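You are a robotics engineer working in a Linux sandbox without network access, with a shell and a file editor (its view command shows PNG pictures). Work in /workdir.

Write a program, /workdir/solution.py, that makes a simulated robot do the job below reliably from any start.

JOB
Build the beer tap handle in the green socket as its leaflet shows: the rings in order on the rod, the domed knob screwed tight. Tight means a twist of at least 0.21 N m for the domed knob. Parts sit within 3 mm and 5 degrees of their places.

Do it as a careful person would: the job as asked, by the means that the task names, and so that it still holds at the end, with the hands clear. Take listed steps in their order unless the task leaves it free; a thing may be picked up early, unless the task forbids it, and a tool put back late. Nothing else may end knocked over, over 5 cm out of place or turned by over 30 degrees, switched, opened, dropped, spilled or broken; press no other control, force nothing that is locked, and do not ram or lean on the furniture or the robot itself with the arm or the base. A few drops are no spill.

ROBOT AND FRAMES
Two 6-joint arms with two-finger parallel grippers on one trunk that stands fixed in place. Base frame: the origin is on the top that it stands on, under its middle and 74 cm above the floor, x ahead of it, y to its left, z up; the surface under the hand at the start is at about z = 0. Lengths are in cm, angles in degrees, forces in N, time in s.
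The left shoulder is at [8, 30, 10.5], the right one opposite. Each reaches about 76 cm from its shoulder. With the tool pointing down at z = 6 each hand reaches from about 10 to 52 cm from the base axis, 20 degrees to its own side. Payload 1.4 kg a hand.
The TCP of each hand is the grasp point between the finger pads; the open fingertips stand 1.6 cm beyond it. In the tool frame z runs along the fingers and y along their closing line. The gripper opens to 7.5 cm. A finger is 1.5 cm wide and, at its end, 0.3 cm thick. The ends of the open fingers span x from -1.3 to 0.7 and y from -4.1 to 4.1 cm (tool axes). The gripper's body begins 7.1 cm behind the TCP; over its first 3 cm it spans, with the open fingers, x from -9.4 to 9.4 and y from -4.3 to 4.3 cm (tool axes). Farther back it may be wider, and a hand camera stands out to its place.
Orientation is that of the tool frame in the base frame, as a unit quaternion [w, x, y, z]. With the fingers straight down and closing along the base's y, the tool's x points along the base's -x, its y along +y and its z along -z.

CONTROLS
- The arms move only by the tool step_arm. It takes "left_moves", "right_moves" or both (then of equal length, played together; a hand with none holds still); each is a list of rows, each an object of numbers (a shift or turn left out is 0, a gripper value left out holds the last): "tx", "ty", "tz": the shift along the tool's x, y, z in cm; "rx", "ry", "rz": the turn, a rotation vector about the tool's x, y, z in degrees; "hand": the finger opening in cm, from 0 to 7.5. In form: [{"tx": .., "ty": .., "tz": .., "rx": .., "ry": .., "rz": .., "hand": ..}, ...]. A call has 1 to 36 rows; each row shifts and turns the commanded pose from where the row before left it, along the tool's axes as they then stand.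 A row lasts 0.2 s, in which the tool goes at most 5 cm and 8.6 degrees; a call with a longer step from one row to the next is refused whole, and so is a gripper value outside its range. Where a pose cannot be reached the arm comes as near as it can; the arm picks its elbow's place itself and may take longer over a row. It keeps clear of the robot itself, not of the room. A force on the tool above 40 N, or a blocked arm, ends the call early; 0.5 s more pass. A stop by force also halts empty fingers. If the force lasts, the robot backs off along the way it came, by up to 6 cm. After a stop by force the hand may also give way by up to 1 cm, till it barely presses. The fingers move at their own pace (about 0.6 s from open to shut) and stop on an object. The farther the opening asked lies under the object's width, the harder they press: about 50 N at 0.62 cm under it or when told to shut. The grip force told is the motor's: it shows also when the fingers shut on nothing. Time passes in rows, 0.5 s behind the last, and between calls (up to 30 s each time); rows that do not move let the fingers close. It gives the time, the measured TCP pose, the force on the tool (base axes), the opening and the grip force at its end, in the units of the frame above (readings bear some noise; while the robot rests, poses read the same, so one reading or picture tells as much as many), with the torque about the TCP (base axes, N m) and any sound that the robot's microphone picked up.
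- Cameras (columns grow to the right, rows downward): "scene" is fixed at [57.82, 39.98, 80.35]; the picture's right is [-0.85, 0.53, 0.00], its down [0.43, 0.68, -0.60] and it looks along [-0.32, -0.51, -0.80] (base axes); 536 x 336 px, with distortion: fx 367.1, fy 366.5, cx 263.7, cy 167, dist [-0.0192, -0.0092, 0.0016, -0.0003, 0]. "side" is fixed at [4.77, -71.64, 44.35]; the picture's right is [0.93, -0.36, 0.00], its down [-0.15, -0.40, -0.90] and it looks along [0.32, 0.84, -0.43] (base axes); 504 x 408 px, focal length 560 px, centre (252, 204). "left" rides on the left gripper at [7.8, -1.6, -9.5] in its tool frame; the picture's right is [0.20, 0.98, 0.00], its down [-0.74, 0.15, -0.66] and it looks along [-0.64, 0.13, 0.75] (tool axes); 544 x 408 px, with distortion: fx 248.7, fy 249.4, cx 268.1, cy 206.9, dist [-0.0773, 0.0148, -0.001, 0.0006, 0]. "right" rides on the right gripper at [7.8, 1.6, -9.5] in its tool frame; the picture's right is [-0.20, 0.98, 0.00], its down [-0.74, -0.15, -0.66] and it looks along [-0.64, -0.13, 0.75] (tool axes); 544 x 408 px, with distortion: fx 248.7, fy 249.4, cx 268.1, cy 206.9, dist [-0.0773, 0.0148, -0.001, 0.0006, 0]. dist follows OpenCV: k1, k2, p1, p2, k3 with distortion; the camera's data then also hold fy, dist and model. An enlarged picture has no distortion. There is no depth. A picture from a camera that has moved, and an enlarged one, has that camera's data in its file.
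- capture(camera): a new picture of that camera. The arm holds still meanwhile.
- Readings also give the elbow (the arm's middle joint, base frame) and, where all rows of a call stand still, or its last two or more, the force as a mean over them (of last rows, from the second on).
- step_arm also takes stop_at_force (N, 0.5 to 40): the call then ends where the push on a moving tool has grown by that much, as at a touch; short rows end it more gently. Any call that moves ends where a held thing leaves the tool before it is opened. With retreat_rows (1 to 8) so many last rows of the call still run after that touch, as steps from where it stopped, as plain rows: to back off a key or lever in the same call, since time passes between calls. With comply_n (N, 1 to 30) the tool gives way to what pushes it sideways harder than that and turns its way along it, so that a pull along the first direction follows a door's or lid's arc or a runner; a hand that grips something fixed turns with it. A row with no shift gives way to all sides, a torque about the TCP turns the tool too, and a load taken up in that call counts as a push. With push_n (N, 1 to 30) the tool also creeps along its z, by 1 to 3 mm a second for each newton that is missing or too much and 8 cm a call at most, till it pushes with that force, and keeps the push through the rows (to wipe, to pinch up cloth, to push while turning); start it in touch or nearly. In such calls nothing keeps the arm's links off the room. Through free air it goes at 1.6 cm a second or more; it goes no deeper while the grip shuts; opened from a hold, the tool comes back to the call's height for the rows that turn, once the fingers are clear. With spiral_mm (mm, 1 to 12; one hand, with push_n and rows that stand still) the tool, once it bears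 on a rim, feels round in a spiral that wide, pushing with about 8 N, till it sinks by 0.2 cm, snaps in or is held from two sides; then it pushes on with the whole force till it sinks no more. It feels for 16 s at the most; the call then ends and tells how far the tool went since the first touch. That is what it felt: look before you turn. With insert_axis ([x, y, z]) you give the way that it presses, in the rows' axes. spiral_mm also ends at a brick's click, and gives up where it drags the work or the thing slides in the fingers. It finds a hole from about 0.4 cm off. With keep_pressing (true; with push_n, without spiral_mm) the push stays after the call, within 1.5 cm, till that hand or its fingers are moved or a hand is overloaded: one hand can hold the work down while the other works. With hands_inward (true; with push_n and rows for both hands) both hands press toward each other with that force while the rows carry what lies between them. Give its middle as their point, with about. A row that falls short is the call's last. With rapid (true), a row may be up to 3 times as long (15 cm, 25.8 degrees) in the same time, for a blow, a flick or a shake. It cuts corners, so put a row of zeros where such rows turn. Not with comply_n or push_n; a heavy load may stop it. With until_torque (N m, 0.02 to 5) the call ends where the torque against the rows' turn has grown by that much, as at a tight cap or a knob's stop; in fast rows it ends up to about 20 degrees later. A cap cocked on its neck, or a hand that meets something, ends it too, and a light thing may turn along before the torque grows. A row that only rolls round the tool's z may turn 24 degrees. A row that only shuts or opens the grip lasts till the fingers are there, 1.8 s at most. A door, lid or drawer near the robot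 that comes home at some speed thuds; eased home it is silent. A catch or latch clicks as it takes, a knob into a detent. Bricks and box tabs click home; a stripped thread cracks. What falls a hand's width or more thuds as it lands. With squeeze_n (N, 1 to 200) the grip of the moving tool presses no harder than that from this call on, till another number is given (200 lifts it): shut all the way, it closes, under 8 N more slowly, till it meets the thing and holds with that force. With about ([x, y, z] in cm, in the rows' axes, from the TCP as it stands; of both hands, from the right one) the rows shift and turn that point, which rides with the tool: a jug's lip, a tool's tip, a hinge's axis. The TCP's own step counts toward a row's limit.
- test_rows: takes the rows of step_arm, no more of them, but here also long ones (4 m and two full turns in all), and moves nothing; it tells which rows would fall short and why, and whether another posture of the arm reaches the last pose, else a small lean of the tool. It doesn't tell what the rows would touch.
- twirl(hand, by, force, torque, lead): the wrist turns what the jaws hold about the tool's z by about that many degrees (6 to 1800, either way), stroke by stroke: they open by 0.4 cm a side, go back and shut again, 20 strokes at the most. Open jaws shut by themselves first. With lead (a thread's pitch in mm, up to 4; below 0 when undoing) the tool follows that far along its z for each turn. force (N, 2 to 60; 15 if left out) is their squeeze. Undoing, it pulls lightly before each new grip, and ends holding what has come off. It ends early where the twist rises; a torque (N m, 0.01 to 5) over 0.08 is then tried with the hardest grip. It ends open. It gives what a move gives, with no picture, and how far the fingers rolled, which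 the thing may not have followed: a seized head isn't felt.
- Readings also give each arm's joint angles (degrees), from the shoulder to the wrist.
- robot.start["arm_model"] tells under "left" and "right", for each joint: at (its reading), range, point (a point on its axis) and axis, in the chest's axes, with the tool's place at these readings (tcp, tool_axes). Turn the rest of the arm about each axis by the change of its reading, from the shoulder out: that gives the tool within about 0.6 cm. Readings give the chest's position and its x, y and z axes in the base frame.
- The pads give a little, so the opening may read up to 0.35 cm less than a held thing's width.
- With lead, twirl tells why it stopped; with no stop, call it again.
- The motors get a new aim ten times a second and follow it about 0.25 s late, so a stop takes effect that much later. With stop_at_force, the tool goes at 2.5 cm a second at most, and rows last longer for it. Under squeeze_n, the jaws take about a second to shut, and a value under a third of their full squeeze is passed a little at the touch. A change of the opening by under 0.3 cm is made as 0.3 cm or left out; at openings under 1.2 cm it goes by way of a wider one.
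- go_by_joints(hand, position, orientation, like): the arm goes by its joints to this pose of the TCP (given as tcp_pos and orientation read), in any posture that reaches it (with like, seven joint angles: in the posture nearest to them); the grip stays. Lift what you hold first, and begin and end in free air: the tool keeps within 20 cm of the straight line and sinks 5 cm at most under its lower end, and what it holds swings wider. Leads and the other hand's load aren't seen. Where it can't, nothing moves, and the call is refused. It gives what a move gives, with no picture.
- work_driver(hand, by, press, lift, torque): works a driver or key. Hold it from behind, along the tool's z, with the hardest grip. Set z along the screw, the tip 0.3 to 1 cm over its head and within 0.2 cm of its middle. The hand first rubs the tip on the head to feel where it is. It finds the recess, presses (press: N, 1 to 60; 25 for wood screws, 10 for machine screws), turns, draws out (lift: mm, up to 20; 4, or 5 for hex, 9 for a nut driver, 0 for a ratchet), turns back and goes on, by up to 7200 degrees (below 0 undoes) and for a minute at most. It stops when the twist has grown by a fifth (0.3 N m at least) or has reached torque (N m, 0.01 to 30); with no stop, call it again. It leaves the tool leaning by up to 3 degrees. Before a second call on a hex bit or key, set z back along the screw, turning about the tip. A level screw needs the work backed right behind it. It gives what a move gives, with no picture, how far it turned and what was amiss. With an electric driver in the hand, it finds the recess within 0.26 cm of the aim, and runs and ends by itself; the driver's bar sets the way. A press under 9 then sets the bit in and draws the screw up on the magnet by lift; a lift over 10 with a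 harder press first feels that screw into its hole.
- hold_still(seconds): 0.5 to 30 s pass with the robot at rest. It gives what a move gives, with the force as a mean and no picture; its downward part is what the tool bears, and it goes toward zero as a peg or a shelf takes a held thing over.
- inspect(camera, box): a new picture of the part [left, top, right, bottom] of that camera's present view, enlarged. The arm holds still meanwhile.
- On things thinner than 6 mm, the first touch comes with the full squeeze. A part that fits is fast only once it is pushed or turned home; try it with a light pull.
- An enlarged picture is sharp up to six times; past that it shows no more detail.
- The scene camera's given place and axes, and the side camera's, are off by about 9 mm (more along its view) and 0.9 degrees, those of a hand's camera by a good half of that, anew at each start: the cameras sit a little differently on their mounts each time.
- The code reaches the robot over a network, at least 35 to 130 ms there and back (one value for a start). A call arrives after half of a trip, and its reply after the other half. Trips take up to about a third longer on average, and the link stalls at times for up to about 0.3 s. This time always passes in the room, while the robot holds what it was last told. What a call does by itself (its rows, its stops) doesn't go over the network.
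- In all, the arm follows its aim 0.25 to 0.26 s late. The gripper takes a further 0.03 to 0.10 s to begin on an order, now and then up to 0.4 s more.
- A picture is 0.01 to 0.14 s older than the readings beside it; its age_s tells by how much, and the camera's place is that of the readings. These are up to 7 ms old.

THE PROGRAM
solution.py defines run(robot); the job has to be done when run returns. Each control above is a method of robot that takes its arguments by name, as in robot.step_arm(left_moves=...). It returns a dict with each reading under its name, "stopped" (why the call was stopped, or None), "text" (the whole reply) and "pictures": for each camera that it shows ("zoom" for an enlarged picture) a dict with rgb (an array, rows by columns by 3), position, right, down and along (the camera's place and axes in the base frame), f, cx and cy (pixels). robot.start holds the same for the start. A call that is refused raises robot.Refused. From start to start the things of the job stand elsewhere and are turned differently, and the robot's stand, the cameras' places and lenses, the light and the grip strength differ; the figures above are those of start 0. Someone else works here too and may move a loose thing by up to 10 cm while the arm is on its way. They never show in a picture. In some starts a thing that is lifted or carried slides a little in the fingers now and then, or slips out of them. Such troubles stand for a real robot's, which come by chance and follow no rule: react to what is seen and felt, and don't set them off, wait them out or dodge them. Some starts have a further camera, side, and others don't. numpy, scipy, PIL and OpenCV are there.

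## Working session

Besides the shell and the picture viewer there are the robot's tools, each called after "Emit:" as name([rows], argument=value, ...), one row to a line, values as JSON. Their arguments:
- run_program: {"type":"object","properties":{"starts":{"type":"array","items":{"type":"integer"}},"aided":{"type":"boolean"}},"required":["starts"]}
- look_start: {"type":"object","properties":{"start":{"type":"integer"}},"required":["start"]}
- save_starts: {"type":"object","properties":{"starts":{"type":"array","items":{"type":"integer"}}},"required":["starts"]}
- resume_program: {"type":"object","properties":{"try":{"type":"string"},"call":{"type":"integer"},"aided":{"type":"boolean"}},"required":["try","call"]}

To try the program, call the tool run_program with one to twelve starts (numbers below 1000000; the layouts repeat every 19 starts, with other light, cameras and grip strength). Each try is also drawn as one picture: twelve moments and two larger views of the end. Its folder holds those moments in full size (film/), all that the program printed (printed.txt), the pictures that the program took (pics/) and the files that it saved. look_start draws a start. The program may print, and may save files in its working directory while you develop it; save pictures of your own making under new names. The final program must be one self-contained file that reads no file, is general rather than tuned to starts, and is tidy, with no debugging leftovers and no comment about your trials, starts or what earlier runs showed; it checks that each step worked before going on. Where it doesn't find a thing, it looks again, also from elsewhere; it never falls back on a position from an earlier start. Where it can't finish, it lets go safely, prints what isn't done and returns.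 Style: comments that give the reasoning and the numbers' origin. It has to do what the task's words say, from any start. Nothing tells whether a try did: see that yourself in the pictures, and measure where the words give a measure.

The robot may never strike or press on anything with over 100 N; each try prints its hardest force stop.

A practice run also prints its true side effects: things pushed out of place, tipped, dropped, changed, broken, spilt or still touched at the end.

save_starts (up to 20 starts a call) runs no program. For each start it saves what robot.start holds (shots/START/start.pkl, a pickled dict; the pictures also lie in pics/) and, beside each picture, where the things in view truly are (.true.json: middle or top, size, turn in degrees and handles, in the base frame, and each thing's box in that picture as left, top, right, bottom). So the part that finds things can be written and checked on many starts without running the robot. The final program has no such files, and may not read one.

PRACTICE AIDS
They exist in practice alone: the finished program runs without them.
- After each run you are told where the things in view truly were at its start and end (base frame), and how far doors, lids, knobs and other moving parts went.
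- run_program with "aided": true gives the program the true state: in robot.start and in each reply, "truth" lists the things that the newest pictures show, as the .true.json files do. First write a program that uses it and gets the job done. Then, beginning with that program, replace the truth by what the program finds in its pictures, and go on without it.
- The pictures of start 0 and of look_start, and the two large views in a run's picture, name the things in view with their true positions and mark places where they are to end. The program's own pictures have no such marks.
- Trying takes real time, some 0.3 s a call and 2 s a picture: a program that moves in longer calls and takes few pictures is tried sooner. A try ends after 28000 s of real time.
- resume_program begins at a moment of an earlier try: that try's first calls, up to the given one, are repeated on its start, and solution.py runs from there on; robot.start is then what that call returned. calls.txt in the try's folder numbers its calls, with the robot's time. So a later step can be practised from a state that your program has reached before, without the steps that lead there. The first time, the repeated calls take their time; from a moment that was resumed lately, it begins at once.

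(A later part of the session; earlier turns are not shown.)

```bash
cd /workdir; cat src/f_find.py
```

```text
# ---------------------------------------------------------------- finding things

CELLS = grid(np.arange(7, 56, 2.0), np.arange(-48, 42, 2.0), [1.0])      # the table within the arms' reach


class Finder:
    """Knows where things are, and moves the hand cameras about to find out."""

    def __init__(self, robot):
        self.robot = robot
        self.right, self.left = self.arms = [Arm(robot, "right"), Arm(robot, "left")]
        self.room = Room(self.arms)
        self.random = np.random.default_rng(0)
        self.socket = self.holder = None                   # their poses on the table
        self.rod = None                                    # its pose, while it is known to stand or lie free
        self.loose = list(PARTS)                           # the parts that are not yet on the rod
        self.things = {}                                   # kind: pose, for those whose place is known
        self.last_seen = {}                                # kind: where to begin looking for it
        self.pictures = {arm: [] for arm in self.arms}     # whole pictures, for the map

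    # -- getting about

    def reach(self, arm, pose, skip=()):
        """Goes to the pose if there is a free way, and tells whether there was."""
        q, slack = arm.solve(pose.p, pose.R)
        return slack[0] >= 0 and arm.travel(q[0], self.room, skip)

    def go(self, arm, pose, skip=()):
        if not self.reach(arm, pose, skip):
            raise Trouble(f"the {arm.name} arm finds no free way")

    def park(self, arm):
        """Draws the hand back and outward, above all that stands on the table."""
        rest = Pose(arm.chain.points[0] * [1, 1, 0] + [19, 7 * arm.side, 22], aim(15 * arm.side, 25))
        if np.linalg.norm(arm.tool().p - rest.p) > 5:
            self.go(arm, rest)

    def use(self, arm):
        """Only one arm is ever out over the work."""
        self.park(self.left if arm is self.right else self.right)

    def viewpoints(self, arm, points, heights, count=600):
        """Free postures, with the TCP at these heights, from which the points are in sight; the nearer ones only."""
        target, mount = points.mean(0), arm.true_mount()
        R = aim(arm.bearing(target) + self.random.uniform(-75, 75, count), self.random.uniform(6, 32, count))
        arm.lens.pose = mount
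        pixels = self.random.uniform([110, 30], [430, 170], (count, 2))        # the fingers fill the lower half
        rays = np.einsum("nij,nj->ni", R, arm.lens.rays(pixels))
        offset = R @ mount.p
        distance = (self.random.uniform(*heights, count) + offset[:, 2] - target[2]) / np.maximum(-rays[:, 2], 0.05)
        p = target - rays * distance[:, None] - offset
        arm.lens.hidden = arm.hand_mask(arm.lens)
        good = arm.lens.shows(arm.lens.pixels((points - p[:, None]) @ R), 8).all(1) & (distance > 8) & (distance < 60)
        if not good.any():
            return []
        q, slack = arm.solve(p[good], R[good])
        free = (slack > 6) & (arm.clearance(q, self.room) > 2.2)
        return list(q[free & (distance[good] < distance[good][free].min(initial=99) + 14)])

    def tour(self, arm, points, heights, count, visited=()):
        """Stops at count viewpoints on the points, as unlike each other and those visited as can be."""
        choices, stops = self.viewpoints(arm, points, heights), []
        for _ in range(min(count, len(choices))):
            gaps = [min([np.linalg.norm(q - other) for other in [*visited, *stops]], default=-np.linalg.norm(q - arm.q))
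                    for q in choices]
            stops.append(choices.pop(int(np.argmax(gaps))))
        self.use(arm)
        while stops:
            if arm.travel(stops.pop(int(np.argmin([np.linalg.norm(q - arm.q) for q in stops]))), self.room):
                yield

    def look_round(self, arm):
        """Takes a whole picture and keeps it for the map."""
        view = arm.look()
        self.pictures[arm].append(view)
        return view

    def chart(self):
        for arm, views in self.pictures.items():
            for view in views:                             # the calibration may have improved since
                view.pose = arm.camera(view.q)
        self.room.place_robot(self.arms)
        self.room.chart(list(self.pictures.values()), self.socket.p)

    # -- the socket, which is screwed down and serves as the fixed mark

    def sight_socket(self, arm, guess, reach):
        """Enlarges the socket and gives its pose as this arm sees it, or None, and the picture."""
        view = arm.look(guess(rectangle(4 + reach / 2, 1)))
        along = unit(guess.p - view.pose.p)
        poses = [Pose(guess.p + k * reach * along, spin(a * reach) @ guess.R)
                 for k in (-0.5, 0, 0.5) for a in (-1.2, 0, 1.2)]
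        pose, _ = match(view, socket_outline, poses, reach)
        pose, share = fit([(view, socket_outline)], pose, [1, 1, 1, 0.1, 0.1, 0.1], spans=WIDE_SPANS)
        self.trace("socket", "", view, socket_outline, pose, share)
        return (pose if share > 0.65 else None), view

    def find_socket(self):
        """Looks across the table for a green patch of the plate's size, and checks its outline in an enlargement."""
        for arm, yaw in itertools.product(self.arms, (45, 15, 60, 30)):
            self.use(arm)
            place = arm.chain.points[0] * [1, 1, 0] + [19, -yaw / 8 * arm.side, 22]
            q, slack = arm.solve(place, aim(-yaw * arm.side, 25))
            if slack[0] < 2 or not arm.travel(q[0], self.room):
                continue
            top = TopView(self.look_round(arm), PLATE_TOP, 20)                 # the plate has 62 square cm
            boxes = [cv2.minAreaRect(np.float32(blob[:, :2])) for level in (0.04, 0.07, 0.12)   # sheen pales the green
                     for blob in top.blobs(top.shade[..., 2] > level, 25, 130)]
            boxes.sort(key=lambda box: np.abs(np.sort(box[1]) - 2 * PLATE_HALF).sum())
            for (x, y), (a, b), angle in boxes[:4]:
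                pose, _ = self.sight_socket(arm, Pose(np.array([x, y, 0]), spin(wrap(angle + 90 * (a > b), 180))), 2.5)
                if pose is not None and pose.lean() < 12:
                    self.socket = Pose(pose.p * [1, 1, 0], spin(pose.yaw()))
                    self.room.posts.update(plate=(*pose.p[:2], 5.4, 1.1), boss=(*pose.p[:2], 2.0, SOCKET_TOP))
                    return
        raise Trouble("the green socket was not found")

    def calibrate(self, arm, heights, count):
        """Sights the socket from count more postures, and fits the arm's errors to all sightings."""
        wanted, plate = len(arm.sightings) + count, self.socket(grid([-4, 4], [-5, 5], [0, 2]))
        for _ in range(3):
            visited = [sighting[0] for sighting in arm.sightings]
            for _ in self.tour(arm, plate, heights, wanted - len(visited), visited):
                if arm.tcp_in_camera is None:
                    arm.sight_fingers()
                # Six degrees of error at 45 cm make 5 cm; two sightings take most of that away.
                pose, view = self.sight_socket(arm, self.socket, 5.0 if len(arm.sightings) < 2 else 2.0)
                if pose is not None:
                    arm.sightings.append((view.q, self.socket @ pose.inverse() @ view.pose, self.socket(1.5 * UP)))
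                    arm.calibrate()
                if self.room.map is None:
                    self.look_round(arm)
            if len(arm.sightings) >= wanted:
                break

    # -- the loose parts

    def note(self, kind, pose):
        """Two parts cannot stand nearer than 2.5 cm, so one that was noted there before has gone."""
        for other in [k for k, old in self.things.items() if np.linalg.norm(old.p - pose.p) < 2.5]:
            self.forget(other)
        self.things[kind], self.last_seen[kind] = pose, pose.p
        self.room.posts[kind.name] = (*pose.p[:2], kind.radius, kind.height)

    def forget(self, kind):
        self.things.pop(kind, None)
        self.room.posts.pop(kind.name, None)

    def recognise(self, view, kind, point, reach):
        """The pose of this part if it stands within reach of the point, and how well it fits (1 at best)."""
        pose = Pose(point - kind.height / 2 * UP, EYE)
        for slide in (reach, 0.6):
            pose, _ = match(view, kind.outline, [view.set_down(pose, kind.height / 2)], slide)
        pose = view.set_down(pose, kind.height / 2)
        pose, share = fit([(view, kind.outline)], pose, [0.5, 0.5, 0.25, 0.003, 0.003, 0.001])
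        eye = pose.inverse()(view.pose.p)
        near = np.arctan2(eye[1], eye[0])
        top = arc(kind.height * UP * (1 if kind.bore else 0.8), 0.95, 24)
        table = arc(0 * UP, kind.radius + 1.2, 24, near - 2, near + 2)
        top, table = (np.median(view.sample(view.pixels(pose(rows[:, :3]))), 0) for rows in (top, table))
        odd = np.sum(np.square((shade(top - table) - kind.colour) / [0.3, 0.3, 0.07]))    # light and sheen vary so much
        self.trace("recognise", kind.name, view, kind.outline, pose, share, odd)
        return pose, share - 0.04 * odd - 0.3 * max(abs(pose.p[2]) - 0.5, 0)

    def examine(self, arm, point):
        """Enlarges a spot on the table and notes what stands there."""
        view = arm.look(point + grid([-4.5, 4.5], [-4.5, 4.5], [-1, 2]))
        if self.holder is None:
            guesses = [Pose(point - 1.2 * UP, spin(yaw)) for yaw in range(0, 90, 6)]
            pose = view.set_down(match(view, holder_outline, guesses, 3.0)[0], 1.2)
            pose, share = fit([(view, holder_outline)], pose, [0.5, 0.5, 0.3, 0.003, 0.003, 0.1], spans=WIDE_SPANS)
            self.trace("holder", "", view, holder_outline, pose, share)
            if share > 0.58:
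                self.holder, self.last_seen[ROD] = pose, pose.p * [1, 1, 0]
                # The rod may lean in it, with its tip up to 4.5 cm aside.
                self.room.posts.update(holder=(*pose.p[:2], 3.2, HOLDER_TOP), rod=(*pose.p[:2], 4.5, 17))
                return
        fits = [(*self.recognise(view, kind, point, 2.8), kind) for kind in self.loose]
        pose, score, kind = max(fits, key=lambda entry: entry[1])
        if score > 0.58 and np.linalg.norm(pose.p - self.socket.p) > 4:       # the socket's boss looks like a dark ring
            self.note(kind, pose)

    def scan(self, arm):
        """Examines the spots that show from where the arm stands and that no known thing explains."""
        view = self.look_round(arm)
        top = TopView(view, 1.2, 10)
        # The circles pass 1.6 cm outside the widest part and 1 cm outside the holder's corners.
        spots = [*top.spots(3.7)[:12], *(top.spots(5.2)[:5] if self.holder is None else [])]
        examined = []
        for point in spots:
            new = all(np.linalg.norm(point - other) > 2 for other in examined)
            if new and self.room.distance(point[None], ["table", "rod", "plate"])[0] > 0.3:
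                examined.append(point)
                self.examine(arm, point)
        return view

    def lookout(self, arm, wanted, count=400):
        """The posture that shows most of the wanted weight of the table's cells, and how much that is."""
        base = arm.chain.points[0] * [1, 1, 0]
        bearing, reach = self.random.uniform(-75, 35, count) * arm.side, self.random.uniform(14, 36, count)
        height = np.minimum(self.random.uniform(12, 36, count), self.random.uniform(21, 23, count))
        p = base + reach[:, None] * spin(bearing)[:, :, 0] + np.outer(height, UP)
        R = aim(bearing + self.random.uniform(-100, 100, count), self.random.uniform(0, 30, count))
        q, slack = arm.solve(p, R)
        good = (slack > 4) & (arm.clearance(q, self.room) > 2)
        arm.lens.pose = arm.true_mount()
        arm.lens.hidden = arm.hand_mask(arm.lens)
        gain = in_plain_view(arm.lens, (CELLS - p[:, None]) @ R) @ wanted * good
        return gain.max(), q[gain.argmax()], arm

    def search(self, found, centre, spread):
        """Scans from ever new places, first round centre and then farther out, till found() holds. Tells if it does."""
        wanted = np.exp(-np.linalg.norm(CELLS - centre, axis=1) / spread) * (self.room.distance(CELLS, ["table"]) > 0)
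        for _ in range(20):
            if found():
                return True
            right, left = (self.lookout(arm, wanted) for arm in self.arms)
            # A change of arms takes long, so the left one has to offer twice as much.
            gain, posture, arm = left if left[0] > 2 * right[0] and self.left.ready() else right
            self.use(arm)
            if gain > 0 and arm.travel(posture, self.room):
                wanted[in_plain_view(self.scan(arm), CELLS)] *= 0.15
        return found()

    def place_of(self, kind):
        """The part's pose. If it is not known it is sought, first within the 10 cm that someone may have moved it."""
        if not self.search(lambda: kind in self.things, self.last_seen.get(kind, self.socket.p), 12):
            raise Trouble(f"the {kind.name} was not found")
        return self.things[kind]

    # -- the rod

    def note_rod(self, rod):
        middle, highest = rod(ROD_LENGTH / 2 * UP), max(rod.p[2], rod(ROD_LENGTH * UP)[2])
        self.rod, self.last_seen[ROD] = rod, rod.p * [1, 1, 0]
        self.room.posts["rod"] = (*middle[:2], 1 + np.hypot(*(middle - rod.p)[:2]), highest + 0.3)

    def study_rod(self, outline, guesses, reach, rounds):
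        """Looks at the rod from two sides, and from more till it is plain. Gives its share of edges and its pose."""
        arm, views, middle = self.right, [], ROD_LENGTH / 2 * UP
        ends, box = guesses[0]([0 * UP, ROD_LENGTH * UP]), guesses[0](grid([-3, 3], [-3, 3], [-1, ROD_LENGTH + 1]))
        outline, guesses = about(outline, middle), [guess @ Pose(middle, EYE) for guess in guesses]
        share, pose = 0.0, guesses[0]
        for _ in range(rounds):
            views += [arm.look(box) for _ in self.tour(arm, ends, HIGH, 2, [view.q for view in views])]
            fits = [(0.0, pose)]
            for start in views if len(views) > 1 else ():
                pose, _ = match(start, outline, guesses, reach)
                pose, _ = fit([(view, outline) for view in views], pose, [0.3, 0.3, 0.2, 0.03, 0.03, 0.001])
                # Each camera pose is off by up to some millimetres, so every picture is judged with a shift of its own.
                shares = [locate(view, outline, [pose], 0.6, [0.3, 0.3, 0.2, 0.01, 0.01, 0.001])[1] for view in views]
                fits.append((np.mean(shares), pose))
            share, pose = max(fits, key=first)
            views and self.trace("rod", "", views[-1], outline, pose, share)
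            if share > 0.55:
                break
        return share, pose @ Pose(-middle, EYE)

    def rod_in_holder(self, rounds):
        """Whether the rod is found in its holder, whose hole lets it lean by up to 15 degrees."""
        seat = Pose(self.holder(HOLDER_FLOOR * UP), EYE)
        leans = sorted(grid(*[np.arange(-15, 15.1, 1.5)] * 2, [0]), key=np.linalg.norm)
        guesses = [seat.turned(rot(np.radians(lean)), seat(0.8 * UP)) for lean in leans if np.linalg.norm(lean) < 16]
        share, rod = self.study_rod(rod_outline, guesses, 0.1, rounds)
        if share > 0.48:
            self.note_rod(rod)
        return share > 0.48

    def find_dropped_rod(self):
        """The rod may be back in its holder, or stand, lean or lie anywhere round the place where it was lost."""
        arm, centre = self.right, self.last_seen[ROD]
        arm.withdraw()
        self.room.posts["rod"] = (*centre[:2], 10, 17)
        if self.rod_in_holder(1):
            return
        views = [arm.look() for offset in grid([5, -6, -15], [-7, 7], [1])
                 for _ in self.tour(arm, centre + offset + rectangle(4, 0), HIGH, 3)]
        bars = list(new_bars(views, self.pictures[arm][:14], centre)) if views else []
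        # The leaflet has printed bars of its own.
        bars = [bar for bar in bars if self.room.distance(bar[0][None], ["table", *self.room.posts])[0] > 1]
        fits = [self.study_rod(fallen_outline, fallen_poses(*bar), 1.0, 2) for bar in bars[:3]]
        share, rod = max(fits, key=first, default=(0, None))
        if share < 0.4:                  # the chrome mirrors the table, so half of a lying rod's outline may not show
            raise Trouble("the rod was not found again")
        self.note_rod(rod.shifted(max(LYING_HEIGHT - rod(ROD_LENGTH / 2 * UP)[2], 0) * UP))

    def trace(self, *args):
        pass


def in_plain_view(view, points):
    """Whether a part at each of these points would show whole and large enough to be noticed."""
    return view.shows(view.pixels(points), 22) & (np.linalg.norm(points - view.pose.p, axis=-1) < 44)
```

```bash
cd /workdir; cat src/d_arm.py
```

```text
# ---------------------------------------------------------------- arms

class Chain:
    """One arm's joints as the robot describes them. All methods take many postures at once."""

    def __init__(self, start, name):
        model, chest, axes = start["arm_model"][name], np.array(start["chest position"]), np.array(start["chest axes"])
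        self.used = [i for i, (low, high) in enumerate(model["range"]) if high > low]
        self.rest = np.radians(model["at"])[self.used]
        self.low, self.high = np.radians(model["range"])[self.used].T
        self.points = np.array(model["point"])[self.used] @ axes + chest
        self.axes = unit(np.array(model["axis"])[self.used] @ axes)
        self.tool = Pose(np.array(model["tcp"]) @ axes + chest,
                         Rotation.from_matrix((np.array(model["tool_axes"]) @ axes).T).as_matrix())

    def frames(self, q):
        """The tool's place and axes, and each joint's axis and a point on it."""
        q = np.atleast_2d(q)
        turns = rot((self.axes * (q - self.rest)[:, :, None]).reshape(-1, 3)).reshape(len(q), 6, 3, 3)
        R, shift = np.tile(EYE, (len(q), 1, 1)), np.zeros((len(q), 3))
        axes, points = np.empty((2, len(q), 6, 3))
        for i in range(6):
            axes[:, i], points[:, i] = R @ self.axes[i], R @ self.points[i] + shift
            R = R @ turns[:, i]
            shift = points[:, i] - R @ self.points[i]
        return R @ self.tool.p + shift, R @ self.tool.R, axes, points

    def solve(self, p, R, seed=None, frames=None):
        """Joint angles for tool poses, and the degrees left to the nearest joint limit (negative: no reach)."""
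        p = np.atleast_2d(p)
        R = np.broadcast_to(R, (len(p), 3, 3))
        if seed is None:                                   # the start posture, swung and rolled towards the pose
            wrist = p + R @ ((self.points[4] - self.tool.p) @ self.tool.R) - self.points[0]
            swing = np.arctan2(wrist[:, 1], wrist[:, 0])
            seed = np.tile(self.rest, (len(p), 1))
            seed[:, 0] = swing * self.axes[0, 2]
            seed[:, 5] = wrap(np.radians(heading(R)) - swing, 2 * np.pi) * self.axes[5, 2]
        q = np.array(np.broadcast_to(seed, (len(p), 6)))
        for _ in range(30):                                # damped Newton steps; a radian counts like 20 cm
            at, turned, axes, points = (frames or self.frames)(q)
            miss = np.c_[p - at, 20 * rotvec(R @ turned.transpose(0, 2, 1))]
            if np.abs(miss).max() < 1e-3:
                break
            J = np.concatenate([np.cross(axes, at[:, None] - points), 20 * axes], 2)
            step = np.linalg.solve(J @ J.transpose(0, 2, 1) + 0.2 * np.eye(6), J @ miss[:, :, None])[:, :, 0]
            q += step * np.minimum(1, 0.4 / (np.abs(step).max(1, keepdims=True) + 1e-9))
        slack = np.degrees(np.minimum(q - self.low, self.high - q).min(1))
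        return q, np.where(np.abs(miss).max(1) < 0.02, slack, -99)


LINK = 4.2               # half the thickness of the arm's links
HIGH = (21.5, 23)        # heights of the TCP: from where the fingertips clear the rod by 2.5 cm to the wrist's limit

# A finger's sections along the tool's z: (z, how far back in x, thickness). Measured in the hand cameras' pictures.
FINGER = [(1.6, -0.8, 0.3), (0.5, -1.7, 0.5), (-1.0, -2.8, 0.8), (-2.5, -4.4, 1.4), (-4.0, -6.6, 1.9),
          (-5.5, -9.8, 2.4), (-6.6, -9.8, 2.4)]


def finger_points(side, width):
    return np.vstack([grid(np.linspace(back, 0.55, int((0.55 - back) / 1.5) + 2),
                           side * (width / 2 + np.array([0, thick])), [z]) for z, back, thick in FINGER])


def finger_outline(width):
    """The edges of both fingers that face the hand camera, in the tool's axes."""
    outer = np.array([[0.49, 0.31, 1.6], [0.51, 0.8, -1.25], [0.57, 2.32, -5.0]]) + [0, width / 2, 0]
    inner = np.array([[0.39, 0.06, 1.6], [-0.75, 0.05, 1.6], [-3.19, 0.05, -1.8]]) + [0, width / 2, 0]
    rows = np.vstack([path(outer, 14), line(outer[0], inner[0], 4), line(*inner[:2], 6), line(*inner[1:], 16)])
    return np.vstack([rows, rows * [1, -1, 1, 1, -1, 1]])


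class Arm:
    """Moves one arm in true coordinates, in spite of soft joints and readings that are some degrees off."""

    # How far each joint's command must lead before the joint slides, and how much stiffer than the motor's
    # spring the friction holds until then. Both were measured as command minus reading after moves.
    DEAD_BAND = np.radians([0.3, 0.55, 0.55, 0.42, 0.38, 0.35])
    STICKING = np.array([1.2, 1.8, 1.8, 1.8, 1.6, 1.4])
    # The plausible size of each error that calibration solves for, six numbers each: the joints' zeros, their sag
    # under the hand's weight, their scale, the base's pose (the socket defines the frame) and the camera's mount.
    ERROR_SPREAD = np.array([[0.03] * 6, [0.015] * 6, [0.01] * 6, [2, 2, 0.5, 0.015, 0.015, 0.02],
                             [0.5, 0.5, 0.5, 0.008, 0.008, 0.008]])

    def __init__(self, robot, name):
        self.robot, self.name, self.side = robot, name, 1 if name == "left" else -1
        self.chain = Chain(robot.start, name)
        self.lens = View(robot.start["pictures"][name])
        self.mount = self.chain.tool.inverse() @ self.lens.pose
        self.errors = np.zeros((5, 6))
        self.sightings = []              # (joints, camera pose as the socket's picture gives it, socket's middle)
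        self.tcp_in_camera = None
        self.load = np.zeros((0, 3))     # corner points of what the hand holds, in the tool's axes
        self.bias = np.zeros(6)          # the part of command minus reading that is not friction
        self.read(robot.start)
        self.command = self.q.copy()

    def ask(self, control, **arguments):
        try:
            return getattr(self.robot, control)(**arguments)
        except self.robot.Refused as refusal:
            raise Trouble(f"{control} was refused for the {self.name} arm: {refusal}") from refusal

    # -- where the hand truly is

    def frames(self, q, errors=None):
        """As the chain's, with the errors. The sag is that of the hand's weight on a lever of 30 cm."""
        zeros, sag, scale, base, _ = self.errors if errors is None else errors
        p, R, axes, points = self.chain.frames(q)
        weight_at = p + R @ [-4.4, 0, -14]
        moment = (np.cross(weight_at[:, None] - points, -UP) * axes).sum(2) / 30
        p, R, axes, points = self.chain.frames(q + zeros + sag * moment + scale * (q - self.chain.rest))
        stand = Pose(base[:3], EYE).turned(rot(base[3:]), self.chain.points[0] + base[:3])
        return stand(p), stand.R @ R, axes @ stand.R.T, stand(points)

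    def tool(self, q=None):
        p, R, _, _ = self.frames(self.q if q is None else q)
        return Pose(p[0], R[0])

    def true_mount(self, errors=None):
        off = (self.errors if errors is None else errors)[4]
        return Pose(self.mount.p + off[:3], rot(off[3:]) @ self.mount.R)

    def camera(self, q=None):
        return self.tool(q) @ self.true_mount()

    def solve(self, p, R, seed=None):
        return self.chain.solve(p, R, seed, self.frames)

    def bearing(self, point):
        """Degrees from the base's x to the point, seen from the shoulder."""
        return np.degrees(np.arctan2(*(point - self.chain.points[0])[1::-1]))

    def ready(self):
        return len(self.sightings) >= 3 and self.tcp_in_camera is not None

    def calibrate(self):
        """Fits the errors to the sightings of the socket (good to 0.5 mm and 0.25 degrees) and of the fingers."""
        q = np.array([s[0] for s in self.sightings])
        seen_R = np.array([s[1].R for s in self.sightings])
        marks = np.array([s[2] for s in self.sightings])
        in_camera = np.array([pose.inverse()(mark) for _, pose, mark in self.sightings])

        def misfit(x):
            errors = x.reshape(5, 6) * self.ERROR_SPREAD
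            mount = self.true_mount(errors)
            p, R, _, _ = self.frames(q, errors)
            shift = p + np.einsum("nij,nj->ni", R, mount(in_camera)) - marks
            turn = np.degrees(rotvec(seen_R @ (R @ mount.R).transpose(0, 2, 1)))
            fingers = []
            if self.tcp_in_camera is not None:             # a picture tells distance less well than direction
                fingers = (mount.inverse().p - self.tcp_in_camera) / [0.02, 0.02, 0.06]
            return np.r_[shift.ravel() / 0.05, turn.ravel() / 0.25, fingers, x]

        best = least_squares(misfit, (self.errors / self.ERROR_SPREAD).ravel(), loss="soft_l1", f_scale=3, max_nfev=15)
        self.errors = best.x.reshape(5, 6) * self.ERROR_SPREAD

    def sight_fingers(self):
        """Finds how the camera sits on the hand from the empty fingers' outline at two openings."""
        sights = []
        for width in (4.0, 7.5):
            self.grip(width)
            view = View(self.ask("inspect", camera=self.name, box=[160, 120, 400, 300])["pictures"]["zoom"])
            view.pose = Pose(np.zeros(3), EYE)
            sights.append((view, lambda eye, rows=finger_outline(self.width): rows))
        given = self.mount.inverse()
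        guess, _ = match(*sights[1], [given.shifted([0, 0, d]) for d in np.arange(-1.6, 1.7, 0.4)], 1.5)
        pose, share = fit(sights, guess, [0.5] * 3 + [0.004] * 3, given, spans=WIDE_SPANS)
        if share > 0.5:
            self.tcp_in_camera = pose.p

    # -- pictures

    def look(self, points=None):
        """A picture from the hand camera, enlarged on these points if any are given."""
        if points is None:
            view = View(self.ask("capture", camera=self.name)["pictures"][self.name])
        else:
            self.lens.pose, size = self.camera(), self.lens.size
            pixels = np.clip(self.lens.pixels(points), 0, size)
            low, high = pixels.min(0), pixels.max(0)
            half = size / 2 * np.clip(((high - low) / size).max(), 1 / 6, 0.9)     # sharp up to six times
            middle = np.clip((low + high) / 2, half, size - half)
            box = [int(b) for b in np.r_[middle - half, middle + half]]
            view = View(self.ask("inspect", camera=self.name, box=box)["pictures"]["zoom"])
        read = view.pose @ self.mount.inverse()            # a picture tells the pose with more digits than a reply
        self.q = view.q = self.chain.solve(read.p, read.R, self.q)[0][0]
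        view.pose = self.camera()
        view.hidden = self.hand_mask(view)
        return view

    def hand_mask(self, view):
        """Where fingers, palm and load cover the picture."""
        mask, to_camera = np.zeros(view.hidden.shape, np.uint8), self.true_mount().inverse()
        body = grid([-9.8, -4, 1], np.linspace(-5.5, 5.5, 5), [-6, -9])
        for points in (finger_points(-1, self.width), finger_points(1, self.width), body, self.load):
            if len(points):
                cv2.fillConvexPoly(mask, cv2.convexHull(view.project(to_camera(points)).astype(np.int32)), 1)
        return cv2.dilate(mask, np.ones((7, 7), np.uint8))

    # -- moving

    def read(self, reply):
        w, x, y, z = reply[self.name + "_orientation"]
        joints = np.radians(reply[self.name + "_joint angles"])[self.chain.used]
        axes = Rotation.from_quat([x, y, z, w]).as_matrix()
        self.q = self.chain.solve(reply[self.name + "_tcp_pos"], axes, joints)[0][0]
        self.width = reply[self.name + "_gripper_width"]
        self.force = np.array(reply[self.name + "_wrist_force"])
        self.torque = np.array(reply[self.name + "_torque"])

    def rows(self, commands):
        """The steps of the tool that lead from the present joint command through these."""
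        p, R, _, _ = self.chain.frames(np.vstack([self.command, commands]))
        back = R[:-1].transpose(0, 2, 1)
        steps = np.c_[np.einsum("nij,nj->ni", back, np.diff(p, axis=0)), np.degrees(rotvec(back @ R[1:]))]
        return [dict(zip(("tx", "ty", "tz", "rx", "ry", "rz"), step.tolist())) for step in steps]

    def send(self, commands):
        """Plays joint commands. Raises Trouble if the robot cuts the move short."""
        for batch in np.split(commands, range(36, len(commands), 36)):         # a call takes 36 rows
            self.call(self.rows(batch))
            self.command = batch[-1]

    def call(self, rows, **options):
        reply = self.ask("step_arm", **{self.name + "_moves": rows}, **options)
        self.read(reply)
        if reply["stopped"] or "out of reach" in reply["text"]:
            self.command, self.bias = self.q.copy(), np.zeros(6)       # the robot starts anew from where it stands
            raise Trouble(f"the {self.name} arm stopped short: {reply['stopped'] or 'out of reach'}")

    def grip(self, width, squeeze=200):
        self.call([{"hand": float(width)}, {}, {}], squeeze_n=squeeze)

    def follow(self, postures, free=True):
        """Goes through the postures, each joint's command leading by what its friction takes."""
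        lead, before, commands = self.command - self.q - self.bias, self.q, []
        for q in postures:
            wanted = lead + self.STICKING * (q - before)
            lead, before = np.clip(wanted, -self.DEAD_BAND, self.DEAD_BAND), q
            commands.append(q + self.bias + lead)
        self.send(np.array(commands))
        if free:                         # a joint that slid and still missed shows an offset, such as a load's sag
            slid = np.abs(lead) > 0.99 * self.DEAD_BAND
            self.bias = np.clip(self.bias + 0.7 * slid * (postures[-1] - self.q), -0.03, 0.03)

    def glide(self, pose, pace=1.5, free=True):
        """A straight move, at most pace cm and three times as many degrees a row."""
        now = self.tool()
        turn = rotvec(pose.R @ now.R.T)
        count = int(max(np.linalg.norm(pose.p - now.p), np.degrees(np.linalg.norm(turn)) / 3) / pace) + 1
        part = np.arange(1, count + 1)[:, None] / count
        postures, slack = self.solve(now.p + part * (pose.p - now.p), rot(part * turn) @ now.R, self.q)
        if slack.min() < 0:
            raise Trouble(f"the {self.name} arm cannot reach along the line")
        self.follow(postures, free)

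    def rise(self, height, pace=0.7):
        """Straight up by this much, or as far as the wrist allows."""
        now, heights = self.tool(), np.linspace(0, height, int(height / pace) + 2)[1:]
        postures, slack = self.solve(now.p + np.outer(heights, UP), now.R, self.q)
        if slack[0] >= 0:
            self.follow(postures[np.minimum.accumulate(slack) >= 0])

    def withdraw(self):
        """Straight up over the rod's height, wherever that may stand: it can be between the fingers."""
        place = self.tool().p
        self.glide(Pose(np.r_[place[:2], HIGH[0]], aim(self.bearing(place), 22)))

    def settle(self, pose, within=0.04, tries=6):
        """Corrects in free air till the tool is this near the pose; a degree counts like 0.15 cm."""
        for _ in range(tries):
            now = self.tool()
            turn = np.degrees(np.linalg.norm(rotvec(pose.R @ now.R.T)))
            if max(np.linalg.norm(pose.p - now.p), 0.15 * turn) < within:
                return
            self.glide(pose)

    def shake(self, strength=2.0, count=10):
        """A fading tremor about the command. It leaves the joints free of friction, and works a part into a fit."""
        swings = np.r_[np.linspace(strength, 0.1, count) * (-1.0) ** np.arange(count), 0]
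        self.send(self.command + swings[:, None] * self.DEAD_BAND)

    # -- keeping clear

    def hand_points(self, width):
        """Points on the fingers, the gripper's body (as described) and the camera with its bracket, in tool axes."""
        camera = self.mount.p + [0.8, 0, -0.9]
        return np.vstack([finger_points(-1, width), finger_points(1, width),
                          grid(np.linspace(-9.4, 0.8, 8), np.linspace(-4.5, 4.5, 7), [-7.1, -9.8]),
                          camera + grid([-1.5, 0, 1.5], [-1.5, 1.5], [-1.5, 0, 1.5]),
                          np.linspace([-1.5, 0, -13], camera, 8)])

    def clearance(self, postures, room, width=None, skip=()):
        """For each posture, the least distance of hand, load and forearm from the things in the room."""
        hand = np.vstack([self.hand_points(self.width if width is None else width), self.load])
        p, R, _, joints = self.frames(postures)
        back = R.transpose(0, 2, 1)
        forearm = joints[:, 2:3] + np.linspace(0.3, 1, 7)[:, None] * (joints[:, 3:4] - joints[:, 2:3])
        links = np.concatenate([p[:, None] + grid([-4.4], [0], [-12, -15, -18]) @ back, joints[:, 4:5], forearm], 1)
        hand = p[:, None] + hand @ back
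        from_shoulder, upper_arm = hand - joints[:, 1:2], joints[:, 2:3] - joints[:, 1:2]
        along = np.clip((from_shoulder * upper_arm).sum(2) / (upper_arm ** 2).sum(2), 0, 1)
        own = np.linalg.norm(from_shoulder - along[..., None] * upper_arm, axis=2).min(1)
        return np.min([room.distance(hand, skip).min(1), room.distance(links, skip).min(1) - LINK, own - LINK - 0.4], 0)

    def may_pass(self, poses):
        """Asks the robot whether it would go through these poses; it knows its own body better than clearance()."""
        postures, _ = self.solve(np.array([pose.p for pose in poses]), np.array([pose.R for pose in poses]))
        return "fall short" not in self.ask("test_rows", **{self.name + "_moves": self.rows(postures)})["text"]

    def route(self, goal, room, skip=()):
        """Postures that lead to goal with 1.5 cm to spare (less only if an end has less), or None."""
        ends = np.array([self.q, goal])
        need = min(1.5, self.clearance(ends, room, skip=skip).min() - 0.3)

        def free(a, b):
            postures = np.linspace(a, b, int(np.abs(a - b).max() / 0.03) + 3)     # the hand moves about 1 cm a step
            return self.clearance(postures, room, skip=skip).min() > need

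        if free(*ends):
            return list(ends)
        p, R, _, _ = self.frames(ends)
        random, exits = np.random.default_rng(0), ([], [])            # postures that each end has a free way to
        for attempt in range(200):       # up and over, ever higher and wider, at times drawn in towards the shoulder
            via = p + random.normal(0, min(attempt / 10, 6), (2, 3))
            via += (self.chain.points[0] - via) * random.uniform(0, 0.4, (2, 1)) * (attempt % 3 == 2)
            via[:, 2] = random.uniform(np.minimum(p[:, 2], 23 - attempt / 50), np.minimum(p[:, 2] + 4 + attempt, 25))
            yaws = heading(R) + random.normal(0, attempt / 8, 2)
            via, slack = self.solve(via, R if attempt % 2 else aim(yaws, 28))
            for end in (0, 1):
                if slack[end] > 3 and free(ends[end], via[end]):
                    exits[end].append(via[end])
                    for other in exits[1 - end][-6:]:
                        if free(via[end], other):
                            return [ends[0], *[via[end], other][::1 - 2 * end], ends[1]]
        return None

    def travel(self, goal, room, skip=()):
        """Goes to the posture round the things in the room. Tells whether there was a way."""
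        way = self.route(goal, room, skip)
        if way is None:
            return False
        postures = []
        for a, b in zip(way[:-1], way[1:]):
            p, R, _, _ = self.frames(np.linspace(a, b, 21))
            shift = 20 * np.linalg.norm(np.diff(p, axis=0), axis=1).max()
            turn = 20 * np.degrees(np.linalg.norm(rotvec(R[:-1].transpose(0, 2, 1) @ R[1:]), axis=1).max())
            part = np.linspace(0, 1, int(max(shift / 3, turn / 5.5)) + 3)[1:, None]    # a row may have 5 cm, 8.6 deg
            part -= 0.04 * np.sin(2 * np.pi * part)        # softer at both ends, a quarter faster between
            postures += list(a + part * (b - a))
        self.follow(np.array(postures))
        return True
```

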